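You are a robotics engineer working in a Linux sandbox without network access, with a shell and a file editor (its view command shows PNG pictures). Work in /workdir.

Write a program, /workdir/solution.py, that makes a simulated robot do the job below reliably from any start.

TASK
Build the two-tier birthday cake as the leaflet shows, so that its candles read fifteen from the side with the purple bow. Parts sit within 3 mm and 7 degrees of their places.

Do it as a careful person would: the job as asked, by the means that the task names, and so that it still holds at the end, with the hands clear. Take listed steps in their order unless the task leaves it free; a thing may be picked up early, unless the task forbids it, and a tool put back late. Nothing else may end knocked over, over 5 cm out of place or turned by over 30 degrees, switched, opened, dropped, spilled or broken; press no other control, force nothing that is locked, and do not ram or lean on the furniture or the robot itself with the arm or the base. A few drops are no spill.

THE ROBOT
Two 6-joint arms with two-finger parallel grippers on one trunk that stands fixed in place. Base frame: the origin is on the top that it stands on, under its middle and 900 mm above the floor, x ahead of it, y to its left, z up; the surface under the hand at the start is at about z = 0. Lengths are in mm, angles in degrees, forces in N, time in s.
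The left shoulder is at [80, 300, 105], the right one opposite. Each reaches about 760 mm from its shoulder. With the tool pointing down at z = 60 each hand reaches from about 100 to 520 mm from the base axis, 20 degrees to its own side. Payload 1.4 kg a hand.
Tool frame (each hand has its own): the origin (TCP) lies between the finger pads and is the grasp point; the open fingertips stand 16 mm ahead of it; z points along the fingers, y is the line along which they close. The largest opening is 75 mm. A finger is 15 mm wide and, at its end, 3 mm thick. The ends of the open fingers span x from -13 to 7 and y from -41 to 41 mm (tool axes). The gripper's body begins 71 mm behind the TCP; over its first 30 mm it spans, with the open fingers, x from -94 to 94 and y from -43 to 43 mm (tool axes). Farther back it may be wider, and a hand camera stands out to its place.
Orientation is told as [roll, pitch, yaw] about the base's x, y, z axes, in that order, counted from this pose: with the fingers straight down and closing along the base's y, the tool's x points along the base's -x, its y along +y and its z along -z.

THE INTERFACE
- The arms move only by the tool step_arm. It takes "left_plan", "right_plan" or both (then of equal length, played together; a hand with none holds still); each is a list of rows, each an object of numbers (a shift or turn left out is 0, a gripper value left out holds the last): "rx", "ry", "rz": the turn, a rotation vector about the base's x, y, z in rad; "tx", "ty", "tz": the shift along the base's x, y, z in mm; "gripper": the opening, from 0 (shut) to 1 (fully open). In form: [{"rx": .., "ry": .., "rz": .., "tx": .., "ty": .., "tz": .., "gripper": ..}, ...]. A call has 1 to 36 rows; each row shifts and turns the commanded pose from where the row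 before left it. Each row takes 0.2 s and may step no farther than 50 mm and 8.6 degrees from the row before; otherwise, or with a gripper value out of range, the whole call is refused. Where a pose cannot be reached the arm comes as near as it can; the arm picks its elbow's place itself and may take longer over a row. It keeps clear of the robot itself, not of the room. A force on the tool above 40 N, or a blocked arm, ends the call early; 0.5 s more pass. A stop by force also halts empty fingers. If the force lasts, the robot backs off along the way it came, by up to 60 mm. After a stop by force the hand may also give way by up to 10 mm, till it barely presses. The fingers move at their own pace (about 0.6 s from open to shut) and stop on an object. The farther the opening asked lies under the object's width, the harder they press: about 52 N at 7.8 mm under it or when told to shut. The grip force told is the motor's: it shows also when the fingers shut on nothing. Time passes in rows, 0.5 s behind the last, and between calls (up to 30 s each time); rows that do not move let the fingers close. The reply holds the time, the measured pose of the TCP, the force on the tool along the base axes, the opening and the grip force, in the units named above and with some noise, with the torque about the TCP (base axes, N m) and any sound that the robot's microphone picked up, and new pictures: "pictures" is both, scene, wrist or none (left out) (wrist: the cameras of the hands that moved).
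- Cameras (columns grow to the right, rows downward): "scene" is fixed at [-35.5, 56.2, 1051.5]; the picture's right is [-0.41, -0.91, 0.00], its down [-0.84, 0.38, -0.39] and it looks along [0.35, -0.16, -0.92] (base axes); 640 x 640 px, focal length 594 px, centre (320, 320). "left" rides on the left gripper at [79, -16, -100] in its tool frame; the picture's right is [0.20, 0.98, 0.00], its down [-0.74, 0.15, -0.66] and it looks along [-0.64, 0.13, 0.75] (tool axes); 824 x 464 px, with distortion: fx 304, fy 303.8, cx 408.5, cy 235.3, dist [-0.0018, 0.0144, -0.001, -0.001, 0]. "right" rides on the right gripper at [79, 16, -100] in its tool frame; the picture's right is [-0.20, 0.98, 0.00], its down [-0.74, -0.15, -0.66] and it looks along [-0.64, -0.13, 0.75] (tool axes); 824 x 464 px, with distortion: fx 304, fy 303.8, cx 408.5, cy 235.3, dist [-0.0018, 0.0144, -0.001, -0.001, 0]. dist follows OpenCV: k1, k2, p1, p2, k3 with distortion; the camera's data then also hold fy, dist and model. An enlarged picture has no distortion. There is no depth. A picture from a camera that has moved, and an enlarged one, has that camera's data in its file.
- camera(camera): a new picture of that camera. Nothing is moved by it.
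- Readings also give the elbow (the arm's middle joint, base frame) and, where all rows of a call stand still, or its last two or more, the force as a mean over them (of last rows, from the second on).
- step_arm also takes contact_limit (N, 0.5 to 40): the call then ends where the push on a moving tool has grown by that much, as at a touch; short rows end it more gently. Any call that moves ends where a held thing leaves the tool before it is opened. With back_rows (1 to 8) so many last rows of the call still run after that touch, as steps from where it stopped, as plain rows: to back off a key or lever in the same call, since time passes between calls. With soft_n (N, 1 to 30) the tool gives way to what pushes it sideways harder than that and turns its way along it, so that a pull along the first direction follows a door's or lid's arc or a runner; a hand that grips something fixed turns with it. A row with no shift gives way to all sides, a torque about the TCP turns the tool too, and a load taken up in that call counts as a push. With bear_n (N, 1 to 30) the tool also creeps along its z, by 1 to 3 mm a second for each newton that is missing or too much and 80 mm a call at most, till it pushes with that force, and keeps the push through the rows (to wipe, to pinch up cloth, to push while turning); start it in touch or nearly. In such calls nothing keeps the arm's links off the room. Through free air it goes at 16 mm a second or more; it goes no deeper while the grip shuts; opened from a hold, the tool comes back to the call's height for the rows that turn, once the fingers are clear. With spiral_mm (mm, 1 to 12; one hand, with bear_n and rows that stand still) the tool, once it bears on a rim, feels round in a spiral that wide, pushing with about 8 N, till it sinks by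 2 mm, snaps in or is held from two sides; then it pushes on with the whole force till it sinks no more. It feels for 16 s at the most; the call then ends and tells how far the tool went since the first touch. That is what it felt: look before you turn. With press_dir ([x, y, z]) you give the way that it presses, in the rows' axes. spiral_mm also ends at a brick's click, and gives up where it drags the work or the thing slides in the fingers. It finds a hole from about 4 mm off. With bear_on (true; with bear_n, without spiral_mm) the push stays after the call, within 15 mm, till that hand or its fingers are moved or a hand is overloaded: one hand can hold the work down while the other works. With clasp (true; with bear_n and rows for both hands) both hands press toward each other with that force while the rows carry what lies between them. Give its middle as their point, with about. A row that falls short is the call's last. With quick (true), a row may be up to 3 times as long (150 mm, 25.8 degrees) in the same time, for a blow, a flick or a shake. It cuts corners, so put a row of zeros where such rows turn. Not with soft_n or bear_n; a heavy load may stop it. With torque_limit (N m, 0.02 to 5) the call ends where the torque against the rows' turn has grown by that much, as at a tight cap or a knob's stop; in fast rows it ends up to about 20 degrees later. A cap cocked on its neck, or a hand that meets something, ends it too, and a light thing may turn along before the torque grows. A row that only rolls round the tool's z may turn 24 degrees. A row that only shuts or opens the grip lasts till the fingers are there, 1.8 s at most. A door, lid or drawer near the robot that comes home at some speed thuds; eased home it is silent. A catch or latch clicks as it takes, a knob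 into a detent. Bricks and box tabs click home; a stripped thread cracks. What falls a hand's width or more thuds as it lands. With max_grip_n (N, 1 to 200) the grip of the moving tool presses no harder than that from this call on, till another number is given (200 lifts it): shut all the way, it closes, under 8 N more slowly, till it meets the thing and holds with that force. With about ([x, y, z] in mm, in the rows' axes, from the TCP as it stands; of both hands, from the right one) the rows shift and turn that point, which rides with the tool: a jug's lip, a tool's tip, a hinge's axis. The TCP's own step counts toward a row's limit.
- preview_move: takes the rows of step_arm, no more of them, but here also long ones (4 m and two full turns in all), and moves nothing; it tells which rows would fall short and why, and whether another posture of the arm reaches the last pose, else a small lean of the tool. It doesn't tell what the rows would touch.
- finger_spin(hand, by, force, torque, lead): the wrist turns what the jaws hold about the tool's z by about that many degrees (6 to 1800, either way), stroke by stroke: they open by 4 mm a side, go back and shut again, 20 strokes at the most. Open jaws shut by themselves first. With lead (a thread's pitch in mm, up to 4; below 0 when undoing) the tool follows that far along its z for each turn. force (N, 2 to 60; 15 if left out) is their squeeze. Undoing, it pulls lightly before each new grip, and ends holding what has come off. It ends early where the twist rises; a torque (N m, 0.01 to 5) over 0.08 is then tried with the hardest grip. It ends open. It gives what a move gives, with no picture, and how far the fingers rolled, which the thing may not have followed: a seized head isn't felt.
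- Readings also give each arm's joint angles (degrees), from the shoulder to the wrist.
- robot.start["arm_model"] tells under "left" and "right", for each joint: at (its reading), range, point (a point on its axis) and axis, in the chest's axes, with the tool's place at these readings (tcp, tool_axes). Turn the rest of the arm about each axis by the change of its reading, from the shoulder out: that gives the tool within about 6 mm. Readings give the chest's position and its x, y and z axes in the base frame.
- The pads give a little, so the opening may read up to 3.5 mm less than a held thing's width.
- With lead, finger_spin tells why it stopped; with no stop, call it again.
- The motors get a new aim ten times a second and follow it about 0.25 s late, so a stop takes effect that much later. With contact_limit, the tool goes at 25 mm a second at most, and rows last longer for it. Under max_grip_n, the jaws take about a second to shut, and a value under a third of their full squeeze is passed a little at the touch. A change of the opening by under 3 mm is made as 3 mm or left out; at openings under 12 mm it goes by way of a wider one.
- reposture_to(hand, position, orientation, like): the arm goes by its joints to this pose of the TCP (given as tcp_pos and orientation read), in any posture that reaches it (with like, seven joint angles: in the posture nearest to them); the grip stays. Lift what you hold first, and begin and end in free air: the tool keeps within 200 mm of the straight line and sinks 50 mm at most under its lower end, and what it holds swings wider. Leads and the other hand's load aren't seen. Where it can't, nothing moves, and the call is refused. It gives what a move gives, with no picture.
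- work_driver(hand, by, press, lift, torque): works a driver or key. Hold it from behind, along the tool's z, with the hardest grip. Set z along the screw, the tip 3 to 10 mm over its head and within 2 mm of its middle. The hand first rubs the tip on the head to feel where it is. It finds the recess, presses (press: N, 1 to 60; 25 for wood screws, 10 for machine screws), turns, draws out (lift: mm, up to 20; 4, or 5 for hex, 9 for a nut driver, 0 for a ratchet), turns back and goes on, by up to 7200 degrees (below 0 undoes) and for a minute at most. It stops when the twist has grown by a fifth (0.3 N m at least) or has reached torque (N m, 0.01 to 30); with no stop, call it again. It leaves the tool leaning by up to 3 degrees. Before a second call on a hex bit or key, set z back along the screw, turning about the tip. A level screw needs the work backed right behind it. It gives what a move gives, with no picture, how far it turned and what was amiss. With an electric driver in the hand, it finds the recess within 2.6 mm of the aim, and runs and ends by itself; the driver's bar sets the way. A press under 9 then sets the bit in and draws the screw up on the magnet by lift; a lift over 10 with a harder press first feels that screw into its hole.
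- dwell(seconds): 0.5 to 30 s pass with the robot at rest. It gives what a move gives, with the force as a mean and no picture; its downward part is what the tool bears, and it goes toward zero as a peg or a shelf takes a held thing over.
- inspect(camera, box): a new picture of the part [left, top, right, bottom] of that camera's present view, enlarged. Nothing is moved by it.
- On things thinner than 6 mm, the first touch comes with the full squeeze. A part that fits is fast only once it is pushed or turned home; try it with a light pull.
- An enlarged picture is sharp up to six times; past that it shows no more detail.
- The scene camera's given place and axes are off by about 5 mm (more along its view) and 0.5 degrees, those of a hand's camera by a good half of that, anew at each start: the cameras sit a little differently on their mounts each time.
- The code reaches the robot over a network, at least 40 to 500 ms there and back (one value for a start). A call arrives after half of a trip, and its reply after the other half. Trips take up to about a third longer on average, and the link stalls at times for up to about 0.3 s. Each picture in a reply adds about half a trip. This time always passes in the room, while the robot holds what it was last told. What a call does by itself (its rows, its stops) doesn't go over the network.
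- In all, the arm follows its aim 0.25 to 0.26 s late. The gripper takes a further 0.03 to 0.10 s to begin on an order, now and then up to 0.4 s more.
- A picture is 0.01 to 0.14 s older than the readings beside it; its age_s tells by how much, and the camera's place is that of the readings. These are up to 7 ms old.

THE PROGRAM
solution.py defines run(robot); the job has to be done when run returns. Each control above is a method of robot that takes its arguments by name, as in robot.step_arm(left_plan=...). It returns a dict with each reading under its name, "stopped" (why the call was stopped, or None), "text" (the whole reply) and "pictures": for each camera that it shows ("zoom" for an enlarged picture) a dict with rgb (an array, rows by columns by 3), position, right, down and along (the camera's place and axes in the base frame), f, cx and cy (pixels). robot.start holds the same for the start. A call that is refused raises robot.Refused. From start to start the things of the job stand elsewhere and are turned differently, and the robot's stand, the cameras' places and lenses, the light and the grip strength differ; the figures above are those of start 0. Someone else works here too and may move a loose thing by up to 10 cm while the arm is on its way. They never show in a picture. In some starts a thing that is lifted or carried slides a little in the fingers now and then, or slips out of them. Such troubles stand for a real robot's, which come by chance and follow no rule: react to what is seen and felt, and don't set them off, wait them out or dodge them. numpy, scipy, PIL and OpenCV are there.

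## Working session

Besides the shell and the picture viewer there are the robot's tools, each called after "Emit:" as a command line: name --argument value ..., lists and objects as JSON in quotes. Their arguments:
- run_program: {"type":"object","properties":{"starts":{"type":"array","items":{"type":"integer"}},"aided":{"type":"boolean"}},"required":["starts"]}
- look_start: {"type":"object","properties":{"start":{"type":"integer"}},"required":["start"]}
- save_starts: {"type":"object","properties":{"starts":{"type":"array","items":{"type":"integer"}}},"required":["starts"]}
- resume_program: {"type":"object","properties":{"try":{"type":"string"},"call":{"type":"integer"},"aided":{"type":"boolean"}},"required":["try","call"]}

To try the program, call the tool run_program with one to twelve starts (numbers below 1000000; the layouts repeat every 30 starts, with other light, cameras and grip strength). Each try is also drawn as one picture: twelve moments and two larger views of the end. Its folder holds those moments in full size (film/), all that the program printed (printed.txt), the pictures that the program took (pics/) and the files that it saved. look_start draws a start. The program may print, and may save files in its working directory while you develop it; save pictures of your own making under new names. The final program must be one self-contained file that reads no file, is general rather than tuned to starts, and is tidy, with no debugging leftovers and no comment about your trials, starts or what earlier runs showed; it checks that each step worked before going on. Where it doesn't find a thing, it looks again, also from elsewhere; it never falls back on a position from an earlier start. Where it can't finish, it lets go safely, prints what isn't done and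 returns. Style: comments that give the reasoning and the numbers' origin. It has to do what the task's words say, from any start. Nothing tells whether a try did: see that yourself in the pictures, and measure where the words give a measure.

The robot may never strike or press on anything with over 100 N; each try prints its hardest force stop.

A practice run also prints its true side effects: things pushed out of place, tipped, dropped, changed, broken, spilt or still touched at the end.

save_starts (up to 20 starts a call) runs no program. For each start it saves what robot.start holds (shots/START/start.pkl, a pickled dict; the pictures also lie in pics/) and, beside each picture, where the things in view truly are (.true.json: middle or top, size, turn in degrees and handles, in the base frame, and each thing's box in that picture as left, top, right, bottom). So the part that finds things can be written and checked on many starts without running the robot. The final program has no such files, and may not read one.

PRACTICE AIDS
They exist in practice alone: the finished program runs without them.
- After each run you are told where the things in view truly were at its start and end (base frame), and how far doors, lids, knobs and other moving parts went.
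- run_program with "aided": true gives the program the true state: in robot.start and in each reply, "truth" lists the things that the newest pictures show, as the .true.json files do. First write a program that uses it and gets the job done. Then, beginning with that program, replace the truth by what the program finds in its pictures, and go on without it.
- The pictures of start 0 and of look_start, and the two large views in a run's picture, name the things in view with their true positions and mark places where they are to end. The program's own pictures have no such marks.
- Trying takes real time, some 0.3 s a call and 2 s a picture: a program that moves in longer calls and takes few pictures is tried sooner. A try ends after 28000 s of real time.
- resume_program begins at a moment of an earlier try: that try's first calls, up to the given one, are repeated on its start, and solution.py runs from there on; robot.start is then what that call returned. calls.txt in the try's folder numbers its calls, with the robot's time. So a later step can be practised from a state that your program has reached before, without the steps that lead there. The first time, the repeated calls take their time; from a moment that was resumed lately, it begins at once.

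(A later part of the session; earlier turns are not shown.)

```bash
cd /workdir && ls && wc -l src/*.py && cat src/h_job.py
```

```text
__pycache__
build
build.py
cal0.py
cal1.py
cm.py
dv.py
ed.py
exp
fitk.py
g0.py
jl.py
kin0.py
lg.py
log.txt
mont.py
pics
rect.py
rp.py
runs
shots
solution.py
src
src_bak_1430
src_bak_1600
start0
surv.py
tmp
tr.py
   181 src/a_geo.py
   238 src/b_shapes.py
   462 src/c_vision.py
   334 src/d_find.py
   180 src/e_plan.py
   231 src/e_take.py
   268 src/f_move.py
   237 src/g_look.py
   125 src/g_put.py
   278 src/h_job.py
  2534 total
# ---------------------------------------------------------------- the job

TRIES = 12           # for each place


class Place:
    """Where a part belongs: at a pose in the frame of one of the cakes, in a step of the leaflet."""

    def __init__(self, step, shape, base, *position):
        self.step, self.shape, self.base, self.local = step, shape, base, pose(position)
        self.thing = None


class Job:
    def __init__(self, robot):
        self.rig = Rig(robot)
        self.world, self.arms, self.eyes = self.rig.world, self.rig.arms, Lookout(self.rig)
        self.aim = None          # the place that the part in hand is meant for
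        self.places = [
            *(Place(2, PILLAR, BIG_CAKE, x, y, BIG_TOP - 32) for x, y in PILLAR_HOLES),
            *(Place(3, ROSES[name], BIG_CAKE, x, y, BIG_TOP - 24) for name, holes in ROSE_HOLES.items() for x, y in holes),
            Place(4, SMALL_CAKE, BIG_CAKE, 0, 0, BIG_TOP + 62 - SMALL_PEG),
            Place(5, CROWN, SMALL_CAKE, 0, 0, SMALL_TOP),
            *(Place(6, CANDLES[name], SMALL_CAKE, x, y, SMALL_TOP - CANDLE_PEG) for name, (x, y) in SLOTS.items())]

    def base(self, place):
        return self.world.named(place.base)[0]

    def seat(self, place):
        return self.base(place).T @ place.local

    def sits(self, place, thing):
        """Whether a part is measured to be in a place: the task's limits, and half a mm for the measuring."""
        off = inv(self.seat(place) @ thing.shape.middle) @ self.world.where(thing) @ thing.shape.middle
        turn = angle_between(off[:3, 2], UP) if thing.shape.round else np.linalg.norm(to_twist(off)[3:])
        return np.linalg.norm(off[:2, 3]) < 3.5 and abs(off[2, 3]) < 3 and turn < 7 * DEG

    def loose(self, shape):
        return [t for t in self.world.named(shape) if t not in [place.thing for place in self.places]]

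    # -- gripping

    def take(self, plan):
        """Grips a part where it lies, or from the other hand."""
        thing, hand, giver, arm = plan.thing, plan.hand, plan.thing.hand, self.arms[plan.hand]

        def tool(back):
            return self.world.where(thing) @ plan.grip @ pose((0, 0, -back))

        self.rig.go(hand, self.world.readings_for(hand, tool(BACK)), plan.width + SPARE, ask=giver is None)
        outside = arm.tool
        try:
            for back in (BACK / 2, 0):
                self.confirm(plan, first=back > 0)
                arm.slide(tool(back), plan.width + SPARE)
                arm.settle(tool(back), np.zeros(3), np.diag([1, 1, 0.7, 25, 25, 25]), 2.5 if back else 1.5, 3)
            arm.shut(gently=thing.shape is SMALL_CAKE)
            if not (arm.holds() and plan.width - 7 < arm.state.width < plan.width + 6):
                self.world.shunned[hand].append(arm.state.q)
                raise Astray(thing, f"the fingers missed the {thing.shape.name}")
        except Setback:
            arm.open_to(plan.width + SPARE)
            arm.slide(outside)
            raise
        self.world.hand_to(thing, hand)
        if giver:
            self.withdraw(giver)
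        else:
            arm.slide(shifted(arm.tool, lift_height(thing.shape, self.world.where(thing)) * UP))
        self.gauge(thing)

    def confirm(self, plan, first):
        """Checks from close by that a part is as the plan has it, and that the grip still has room."""
        thing = plan.thing
        if thing.hand:
            self.eyes.gauge(thing, [plan.hand, thing.hand][:1 + first], (0.7, 2) if first else (0.2, 0.5))
            return
        before = thing.T
        if self.eyes.look(plan.hand, thing)[0] < (FITS_WELL if first and not thing.sought else FITS):
            raise Astray(thing, f"the {thing.shape.name} is not as it was")
        space, tools = Space(self.world, plan.hand, [thing], []), np.array([before, thing.T]) @ plan.grip
        was, now = space.gap(space.joints(tools), plan.width + SPARE)
        if now < min(was, 0) - 3:
            raise Setback(f"the {thing.shape.name} calls for another grip")

    def gauge(self, thing):
        """Makes sure of a part's pose in the hand; where the hand's own camera cannot, the other helps."""
        hand, eyes, colours = thing.hand, [], set(thing.shape.samples)
        if self.eyes.gauge(thing, [hand], (1.5, 4)) >= colours:
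            return
        for _ in range(3):
            eyes.append(self.world.camera(self.rig.views[-1 - bool(eyes)])[:3, 3])
            seen = self.eyes.view_from(OTHER[hand], apply(self.world.where(thing), thing.shape.skin), eyes, without=[thing], rise=(5, 60))
            found = self.eyes.gauge(thing, [OTHER[hand]] * seen + [hand], (1.5, 4))
            # Where the other hand does not get to, what could be checked has to do for now.
            if found >= colours or found and not seen:
                return
        if found:
            return
        self.lay_down(thing)
        raise Astray(thing, f"the {thing.shape.name} could not be made out in the hand")

    def withdraw(self, hand):
        """Eases the arm, so that it does not spring, opens the fingers and backs them out."""
        arm = self.arms[hand]
        arm.shift_joints(np.zeros(6))
        arm.open_to(arm.state.width + LET_GO + 2)
        arm.slide(arm.tool @ pose((0, 0, -BACK)))

    def let_go(self, thing):
        hand = thing.hand
        self.world.hand_to(thing, None)
        self.withdraw(hand)

    def set_down(self, thing, T):
        hand, arm = thing.hand, self.arms[thing.hand]
        self.rig.go(hand, self.world.readings_for(hand, shifted(T, 26 * UP) @ inv(thing.T), arm.load))
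        self.eyes.gauge(thing, [hand], (1, 2))
        for height in (12, -2):
            arm.slide(shifted(T, height * UP) @ inv(thing.T), step=5)
            arm.settle(shifted(T, height * UP) @ inv(thing.T), thing.T[:3, 3], np.diag([1, 1, 0.1, 40, 40, 40]), 2.5, 3 * (height > 0))
        self.let_go(thing)
        self.world.reset(thing, T, (3, 3, 1, 1, 1, 4))
        self.eyes.look(hand, thing)

    def lay_down(self, thing):
        """Frees the hand: the small cake goes back where it stood, any other part onto the bare table."""
        T = thing.stood if thing.shape is SMALL_CAKE else resting_place(self.world, thing)
        if T is None:
            raise Setback(f"no room to lay the {thing.shape.name} down")
        self.set_down(thing, T)

    # -- placing

    def put(self, plan, place):
        """Fits a held part into its seat, lets it go, and checks that it sits."""
        thing, hand, base = plan.thing, plan.hand, self.base(place)
        Fitting(self.eyes, plan, base, place.local).run()
        self.let_go(thing)
        # Let go, the part drops home and rights itself; the small cake may also stay up on the pillars.
        T = self.seat(place) @ pose(R=rot(2, to_twist(inv(self.seat(place)) @ thing.T)[5] * thing.shape.round))
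        if thing.shape is SMALL_CAKE:
            self.world.reset(thing, shifted(T, 3 * UP), (1.5, 1.5, 4, 3, 3, 2))
        else:
            self.world.reset(thing, T, (1, 1, 3, 2, 2, 2))
        shares = [self.eyes.look(camera, base, thing)[1] for camera in (OTHER[hand], hand)]
        if not any(share >= FITS for share in shares):
            raise Astray(thing, f"the {thing.shape.name} is not seen in its place")
        if not self.sits(place, thing):
            # One view tells little of depth, and taking a part out again has its own risks.
            self.world.loosen(thing, (2, 3))
            self.eyes.look_round([thing], 3, rise=(15, 50))
        if not self.sits(place, thing):
            raise Setback(f"the {thing.shape.name} does not sit right")

    def carry(self, thing, place):
        """Gets a held part into its place, from hand to hand if need be."""
        for _ in range(5):
            plan = plan_held(self.world, thing, self.seat(place))
            if plan.cost == np.inf:
                break
            if plan.at is None:
                return self.put(plan, place)
            self.rig.go(thing.hand, self.world.readings_for(thing.hand, plan.at @ inv(thing.T)))
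            self.take(plan)
        self.lay_down(thing)
        raise Astray(thing, f"the {thing.shape.name} could not be got to its place with that grip")

    def hardest_first(self, places):
        """A place that its neighbours would make hard to reach is filled before them."""
        def cost(place):
            others = [p.shape.solids.at(self.seat(p)) for p in places if p is not place]
            return min(place_costs(self.world, hand, place.shape, Grips.of(place.shape), self.seat(place), others).min()
                       for hand in HANDS)

        return sorted(places, key=cost, reverse=True) if len(places) > 1 else places

    def fetch(self, places):
        """Picks up a part for one of these places."""
        known = [place for place in self.hardest_first(places) if self.loose(place.shape)]
        if not known:
            return self.eyes.seek_everywhere()
        options = []
        for bold, place in itertools.product((False, True), known):
            options.append((plan_pick(self.world, self.loose(place.shape), self.seat(place), bold), place))
            if options[-1][0].cost < 5 * HANDOVER_COST:
                break
        plan, place = min(options, key=lambda option: option[0].cost)
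        if plan.cost == np.inf:
            self.world.shunned = {hand: [] for hand in HANDS}
            raise Astray(self.loose(place.shape)[0], f"no grip suits the {place.shape.name}")
        if plan.thing.score < SURE and not plan.thing.sought:
            return self.eyes.seek(plan.thing)
        self.aim, plan.thing.stood = place, plan.thing.T
        self.take(plan)
        if plan.at is not None:
            self.set_down(plan.thing, plan.at)

    def fill(self, places):
        """One attempt to fill one of these places, from whatever state the last one left."""
        held = [t for t in self.world.things if t.hand]
        if not held:
            self.fetch(places)
        for thing in [t for t in self.world.things if t.hand]:
            self.carry(thing, self.aim)

    def recover(self, setback):
        """Makes the model true again after a setback."""
        lost = [setback.thing] if isinstance(setback, Astray) and not setback.thing.hand else []
        for thing in [t for t in self.world.things if t.hand]:
            self.arms[thing.hand].send(np.zeros((3, 6)))
            if not self.arms[thing.hand].holds():
                self.world.hand_to(thing, None)
                lost.append(thing)
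        for thing in lost:
            self.eyes.seek(thing)

    def open_places(self):
        """The places still to be filled in the first unfinished step of the leaflet."""
        for step in sorted({place.step for place in self.places}):
            places = [place for place in self.places if place.step == step]
            for place in places:
                if place.thing not in self.world.things:
                    place.thing = next((t for t in self.loose(place.shape) if not t.hand and self.sits(place, t)), None)
                    if place.thing:
                        self.world.shunned = {hand: [] for hand in HANDS}
            if not all(place.thing for place in places):
                return [place for place in places if not place.thing]
        return []

    def review(self):
        """Looks at the finished cake from several sides. A part that no view finds in its place is sought anew."""
        places = [place for place in self.places if place.shape is not PILLAR]
        for place in places:
            self.world.loosen(place.thing, (1, 2))
        shares = self.eyes.look_round([place.thing for place in places], 4, distance=(230, 330), rise=(10, 45))
        for place, seen in zip(places, np.transpose(shares)):
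            if (seen < FITS).sum() > 1 and not (seen >= FITS).any() or not self.sits(place, place.thing):
                raise Astray(place.thing, f"the {place.shape.name} has not stayed in its place")

    def build(self):
        """Works through the leaflet; tells whether all is done."""
        tries = collections.Counter()
        while True:
            places = self.open_places()
            state = sum(place.thing is not None for place in self.places)
            tries[state] += 1
            if tries[state] > TRIES:
                return False
            try:
                if not places:
                    self.review()
                    return True
                self.fill(places)
            except Setback as setback:
                print(setback)
                with contextlib.suppress(Setback):
                    self.recover(setback)

    def stand_clear(self):
        for thing in [t for t in self.world.things if t.hand] * 3:
            with contextlib.suppress(Setback):
                if thing.hand:
                    self.lay_down(thing)
        self.rig.stand_back()


def run(robot):
    job = Job(robot)
    try:
        job.eyes.survey()
    except Setback as setback:
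        print(f"Nothing is built: {setback}.")
        return
    done = job.build()
    job.stand_clear()
    missing = [place.shape.name for place in job.places if place.thing not in job.world.things]
    print("The cake is built." if done else f"Not done: {', '.join(missing) or 'the last check'}.")
```

```bash
cd /workdir && cat src/g_put.py && cat exp/tail.py exp/noroses.py
```

```text
# ---------------------------------------------------------------- fitting a part into its seat

# How far a part's tip may miss and still be led in: the hole's half width less the tip's.
CATCH = {PILLAR: 4.5, SMALL_CAKE: 2.2, CROWN: 2.2, **dict.fromkeys(ROSES.values(), 3), **dict.fromkeys(CANDLES.values(), 2)}


class Fitting:
    """The way of a held part into its seat, watched by both cameras."""

    def __init__(self, eyes, plan, base, local):
        """The seat is the pose `local` on the thing `base`."""
        self.eyes, self.world, self.base, self.local = eyes, eyes.world, base, local
        self.thing, self.hand, self.arm = plan.thing, plan.hand, eyes.rig.arms[plan.hand]
        self.depth, self.catch, self.name = SINKS[plan.thing.shape], CATCH[plan.thing.shape], plan.thing.shape.name
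        self.planned, self.turn = plan.thing.T, plan.grip @ plan.thing.T     # the turn it goes in with
        self.sides = []          # the places from which the other camera has looked
        # The small cake hides most of the large one, so the pillars serve as landmarks too.
        self.marks = [base] + self.world.named(PILLAR) * (plan.thing.shape is SMALL_CAKE)

    @property
    def seat(self):
        return self.base.T @ self.local

    def tool(self, height, aside=(0, 0)):
        """The tool's pose with the part so far above its seat."""
        return shifted(self.seat, (*aside, height)) @ self.turn @ inv(self.thing.T)

    def height(self):
        return self.world.where(self.thing)[2, 3] - self.seat[2, 3]

    def way(self):
        """Readings on the way down, and on the way out without the part."""
        tools = [self.tool(self.depth + 18), self.tool(self.depth / 2), self.tool(0), self.tool(0) @ pose((0, 0, -BACK))]
        return self.world.readings_for(self.hand, np.array(tools), self.arm.load)

    def rise_to(self, height):
        self.arm.slide(shifted(self.arm.tool, (height - self.height()) * UP))

    def change_side(self):
        """Takes the other camera to a new side of the seat, out of this arm's way; tells whether it got there."""
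        sweep = [self.world.arm_solids(self.hand, ArmState(q, 0, self.arm.state.width + LET_GO)) for q in self.way()]
        points = np.vstack([self.thing.shape.skin, np.outer(np.linspace(-4, self.depth / 2, 20), UP)])
        before = self.sides + [apply(self.tool(0), CAMERA[self.hand][None, :3, 3])[0]]
        moved = self.eyes.view_from(OTHER[self.hand], apply(shifted(self.seat, (self.depth + 6) * UP), points),
                                    before, sweep, [self.thing], rise=(10, 42))
        self.sides.append((self.world.tool(OTHER[self.hand]) @ CAMERA[OTHER[self.hand]])[:3, 3])
        return moved

    def gauge(self, spread_, wide=True):
        return self.eyes.gauge(self.thing, [OTHER[self.hand], self.hand], spread_, *self.marks, wide=wide)

    def sight(self, spread_, sides):
        """Measures the part, from so many more sides if need be, till its tip is known to a quarter of the catch."""
        seen = self.gauge(spread_)
        for _ in range(sides):
            if seen and self.world.tip_doubt(self.thing, self.base) < self.catch / 4 or not self.change_side():
                break
            seen = self.gauge((0.1, 0.2))
        if not seen:
            raise Setback(f"the {self.name} cannot be made out above its place")
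        space = Space(self.world, self.hand, [self.thing], [])
        if (np.linalg.norm(to_twist(inv(self.planned) @ self.thing.T)[3:]) > 12 * DEG
                or space.gap(self.way(), self.arm.state.width + LET_GO).min() < GRAZE - 2):
            raise Setback(f"the {self.name} sits otherwise in the fingers than was planned for")

    def run(self):
        """Ends with the part ready to be let go; after a setback it is held well above its seat."""
        self.eyes.rig.go(self.hand, self.way()[0])
        self.change_side()
        self.sight((2.5, 5), 2)
        try:
            self.perch() if self.thing.shape is SMALL_CAKE else self.plug()
        except Setback:
            self.rise_to(max(self.depth + 18, self.height()))
            raise

    def plug(self):
        """Pokes the part into its hole. If the measured spot is missed twice, spots round it are tried."""
        spread_ = (0.3, 0.6)
        for aside in np.vstack([np.zeros((2, 2)), circle(0.8 * self.catch, 0, n=5)[[0, 2, 4, 1, 3], :2]]):
            self.arm.slide(self.tool(self.depth + 6, aside))
            self.sight(spread_, 2 * (len(self.sides) < 5))
            self.arm.poke(self.tool(self.depth, aside), self.thing.T[:3, 3], 20, self.catch / 3)
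            if self.sink():
                return
            self.rise_to(self.depth + 5)
            spread_ = (1, 2.5)
        self.world.shunned[self.hand].append(self.arm.state.q)
        raise Setback(f"the {self.name} does not find its way in")

    def sink(self):
        """Lowers the part as far as it goes; tells whether that is far enough for it to drop home."""
        enough = max(self.depth - 12, 3.5)
        # Short steps keep the push under 7 N, should the part stand on the hole's rim.
        while self.depth - 3 > (before := self.height()) > 1:
            self.arm.slide(self.tool(max(before - (6 if before > self.depth - 8 else 10), -3)), step=4)
            if self.height() > before - 2:
                break
        # The hand also sinks when the part slides between the fingers.
        if self.height() > enough or not self.gauge((2, 3), wide=False) or self.height() > enough:
            return False
        if self.height() > 1.5:
            self.rise_to(max(self.height() - 10, -4))
        return True

    def perch(self):
        """Stands the small cake on the pillars' heads.

        Squeezed, its pegs stand some 5 mm inside their holes along the fingers' line, and spring into
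        them when it is let go. That evens out 2 mm along this line, but nothing across it.
        """
        pegs = np.array([(x, y, 0) for x, y in PILLAR_HOLES])
        # What is good enough grows with each try, from half of the catch to all of it.
        for within in np.linspace(0.55, 1, 6) * self.catch:
            self.arm.slide(self.tool(self.depth + 6))
            self.sight((0.5, 1), 2 * (len(self.sides) < 4))
            self.arm.poke(self.tool(self.depth), self.thing.T[:3, 3], 45, self.catch / 3)
            seen = self.gauge((0.7, 1), wide=False)
            misses = (apply(self.world.where(self.thing), pegs) - apply(self.seat, pegs)) * (1, 1, 0)
            line = unit(self.arm.tool[:3, 1] * (1, 1, 0))
            misses -= line * np.clip(misses.mean(0) @ line, -2, 2)
            if seen and np.linalg.norm(misses, axis=1).max() < within and self.height() < self.depth + 2.5:
                return
            self.rise_to(self.depth + 5)
        raise Setback(f"the {self.name} cannot be stood true on the pillars")


# ======================================================== development tail
import os, pickle, time, traceback, builtins, sys
NAMES={'pillar':'white cake pillar','red rose':'red rose pick','yellow rose':'yellow rose pick','crown':'gold crown topper','candle 1':'purple one candle','candle 5':'purple five candle','small cake':'small pink cake','large cake':'large pink cake'}
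np.set_printoptions(linewidth=200,suppress=True,precision=2)
class Log:
    def __init__(s,robot): s.r=robot;s.start=robot.start;s.Refused=robot.Refused;s.L=[('start',{},s.slim(robot.start))];s.t=robot.start['time'];s.n0=0;s.truth=[]
    def slim(s,r): return dict(r,pictures={c:{k:v for k,v in p.items() if k!='rgb'} for c,p in r['pictures'].items()})
    def __getattr__(s,n):
        if n.startswith('__'): raise AttributeError(n)
        def f(**k):
            r=getattr(s.r,n)(**k);s.L.append((n,k,s.slim(r)));s.t=r.get('time',s.t)
            if r['pictures']: s.truth=r.get('truth',[]);s.npic=s.__dict__.get('npic',0)+1
            return r
        return f
LOG=None;T_CAP=3000
def print(*a):
    with open('log.txt','a') as f: builtins.print(f'[{len(LOG.L)-1+LOG.n0} t{LOG.t:.0f} c{time.process_time():.0f}]',*a,file=f)
SHAPES={x.name:x for x in (BIG_CAKE,LEAFLET,*BOARDS.values(),*STATIONS,BOTTLE)}
CLASSES={c.__name__:c for c in (Job,Lookout,Place,Rig,Arm,World,Thing,View,ArmState,Plan,Solids,Lines)}
class Pk(pickle.Pickler):
    def persistent_id(s,o):
        if isinstance(o,Shape): return 'S'+o.name
        if isinstance(o,Log): return 'R'
        if isinstance(o,type) and CLASSES.get(o.__name__) is o: return 'C'+o.__name__
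class Un(pickle.Unpickler):
    def persistent_load(s,p): return SHAPES[p[1:]] if p[0]=='S' else CLASSES[p[1:]] if p[0]=='C' else LOG
def dump(o,f):
    with open(f,'wb') as h: Pk(h).dump(o)
def checkpoint(job):
    n=len(LOG.L)-1+LOG.n0;v=job.rig.views;job.rig.views=v[-2:];dump(job,f'ck{n}.pkl');job.rig.views=v;print('checkpoint',n)
_measure=World.measure
SEEN=[]
def measure(self,view,thing,guess=None,need=0.5):
    l=_measure(self,view,thing,guess,need)
    if getattr(view,'verbose',False) and thing.shape.name in NAMES:
        T=self.where(thing,view.arms);c=(T@thing.shape.middle)[:3,3];tt=[t for t in getattr(view,'truth',[]) if t['name']==NAMES[thing.shape.name]];e=''
        if tt:
            t=min(tt,key=lambda t:np.linalg.norm(c-t['centre']));e=f"err {(c-t['centre']).round(1)} tilt {np.arccos(min(1,T[2,2]))/DEG:.0f}/{t['tilt']}"
        if l is not None and (thing.shape is not BIG_CAKE or l.share<.65):
            print('  see',view.hand[0],thing.shape.name,thing.hand or '',f'{l.share:.2f} n{l.count}/{l.whole} s{l.surprise:.1f}',(l.twist*[1,1,1,57,57,57]).round(1),e)
            if thing.shape is not BIG_CAKE and (l.share<.75 or thing.shape is SMALL_CAKE and (thing.hand or c[2]>150)): save_crop(view,l)
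    return l
def save_crop(view,l,size=200):
    lo=l.pixels.min(0);hi=l.pixels.max(0);c=(lo+hi)/2;w=(hi-lo).max()*.65+14;s=size/(2*w)
    M=np.array([[s,0,size/2-s*c[0]],[0,s,size/2-s*c[1]]]);im=cv2.warpAffine(view.rgb,M,(size,size),flags=cv2.INTER_CUBIC)
    for p,t in zip(l.pixels,l.trust):
        a=M@np.r_[p,1];cv2.circle(im,(int(a[0]*16),int(a[1]*16)),13,(0,255,0) if t>.6 else (255,0,255),-1,cv2.LINE_AA,4)
    os.makedirs('crops',exist_ok=True);cv2.imwrite(f'crops/{len(LOG.L)-1+LOG.n0:04d}_{len(os.listdir("crops")):03d}_{view.hand[0]}_{l.share*100:.0f}.jpg',im[...,::-1])
World.measure=measure
_look=Lookout.look
def look(self,hand,*things):
    p=self.rig.picture
    def picture(h):
        v=p(h);v.verbose=True;v.truth=LOG.truth;return v
    self.rig.picture=picture
    try: return _look(self,hand,*things)
    finally: del self.rig.picture
Lookout.look=look
def traced(owner,name,fmt):
    f=getattr(owner,name) if owner else globals()[name]
    def g(*a,**k):
        t=time.process_time();r=f(*a,**k);print(name,fmt(r,*a),f'({time.process_time()-t:.0f}s)');return r
    setattr(owner,name,g) if owner else globals().__setitem__(name,g)
def leanof(T): return f"lean {np.arccos(np.clip(-T[2,2],-1,1))/DEG:.0f}"
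def fplan(p,*a): return f"{p.thing.shape.name} {p.hand} cost {p.cost:.1f} w{p.width:.0f} z{p.grip[2,3]:.0f} {leanof(p.grip)} at {None if p.at is None else p.at[:3,3].round()}" if p.hand else 'none'
traced(None,'plan_pick',lambda p,*a:fplan(p)+(f" from {p.thing.T[:3,3].round()} tilt {np.arccos(p.thing.T[2,2])/DEG:.0f}" if p.hand else ''));traced(None,'plan_held',fplan)
traced(Lookout,'find_missing',lambda r,*a:[(t.shape.name,round(float(t.score),2),(t.T@t.shape.middle)[:3,3].round().astype(int).tolist(),round(np.arccos(np.clip(t.T[2,2],-1,1))/DEG)) for t in r])
traced(Arm,'shut',lambda r,arm,*a:(arm.state.width,arm.squeeze))
traced(Arm,'poke',lambda r,arm,goal,tip,*a:((apply(arm.tool,tip[None])-apply(goal,tip[None]))[0].round(1),LOG.L[-1][2][arm.hand+'_force']))
traced(Lookout,'gauge',lambda r,e,t,h,sp,*b:(''.join(sorted(c[0] for c in r)) or 'FAIL')+(' doubt %.2f'%e.world.tip_doubt(t,b[0]) if b else ''));traced(Lookout,'refind',lambda r,e,t,*a:round(float(rate(t,r)[0]),2));traced(Lookout,'seek',lambda r,e,t:t.shape.name);traced(Fitting,'change_side',lambda r,*a:r)
_let_go=Job.let_go
def let_go(self,thing):
    print('let go',(inv(self.seat(self.aim))@self.world.where(thing))[:3,3].round(1),LOG.L[-1][2][thing.hand+'_force']);_let_go(self,thing)
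Job.let_go=let_go
_sits=Job.sits
def sits(self,place,thing):
    off=inv(self.seat(place)@thing.shape.middle)@self.world.where(thing)@thing.shape.middle;r=_sits(self,place,thing)
    if np.linalg.norm(off[:3,3])<20: print('sits',thing.shape.name,r,off[:3,3].round(1),'tilt %.1f'%(angle_between(off[:3,2],UP)/DEG),'' if thing.shape.round else 'yaw %.1f'%(to_twist(off)[5]/DEG))
    return r
Job.sits=sits
_may=Arm.first_barred
def may(self,path):
    r=_may(self,path)
    if r is not None: print('refused',self.hand,(r/DEG).round(),LOG.L[-1][2]['text'].split('(')[-1][:80])
    return r
Arm.first_barred=may
_fill=Job.fill
def fill(self,*a):
    if LOG.t>T_CAP: raise TimeoutError('time cap')
    checkpoint(self);return _fill(self,*a)
Job.fill=fill
_Sb=Setback.__init__
def sb(self,*a):
    Exception.__init__(self,*a);print('SETBACK',*a)
Setback.__init__=sb
_run=run
def run(robot):
    global LOG
    LOG=Log(robot)
    try:
        if RESUME:
            LOG.n0=RESUME[1];job=Un(open(f'/workdir/runs/{RESUME[0]}/ck{RESUME[1]}.pkl','rb')).load();print('done',job.build());job.stand_clear()
        else: _run(LOG)
    except Exception: print(traceback.format_exc());builtins.print(traceback.format_exc()[-300:])
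    finally:
        pickle.dump(LOG.L,open('log.pkl','wb'))
        t=open('log.txt').read();builtins.print(t.split('\n')[-2][:100],'| setbacks',t.count('SETBACK'))

T_CAP=1300
_init=Job.__init__
def init(self,robot):
    _init(self,robot);self.places=[p for p in self.places if p.step!=3]
Job.__init__=init
```

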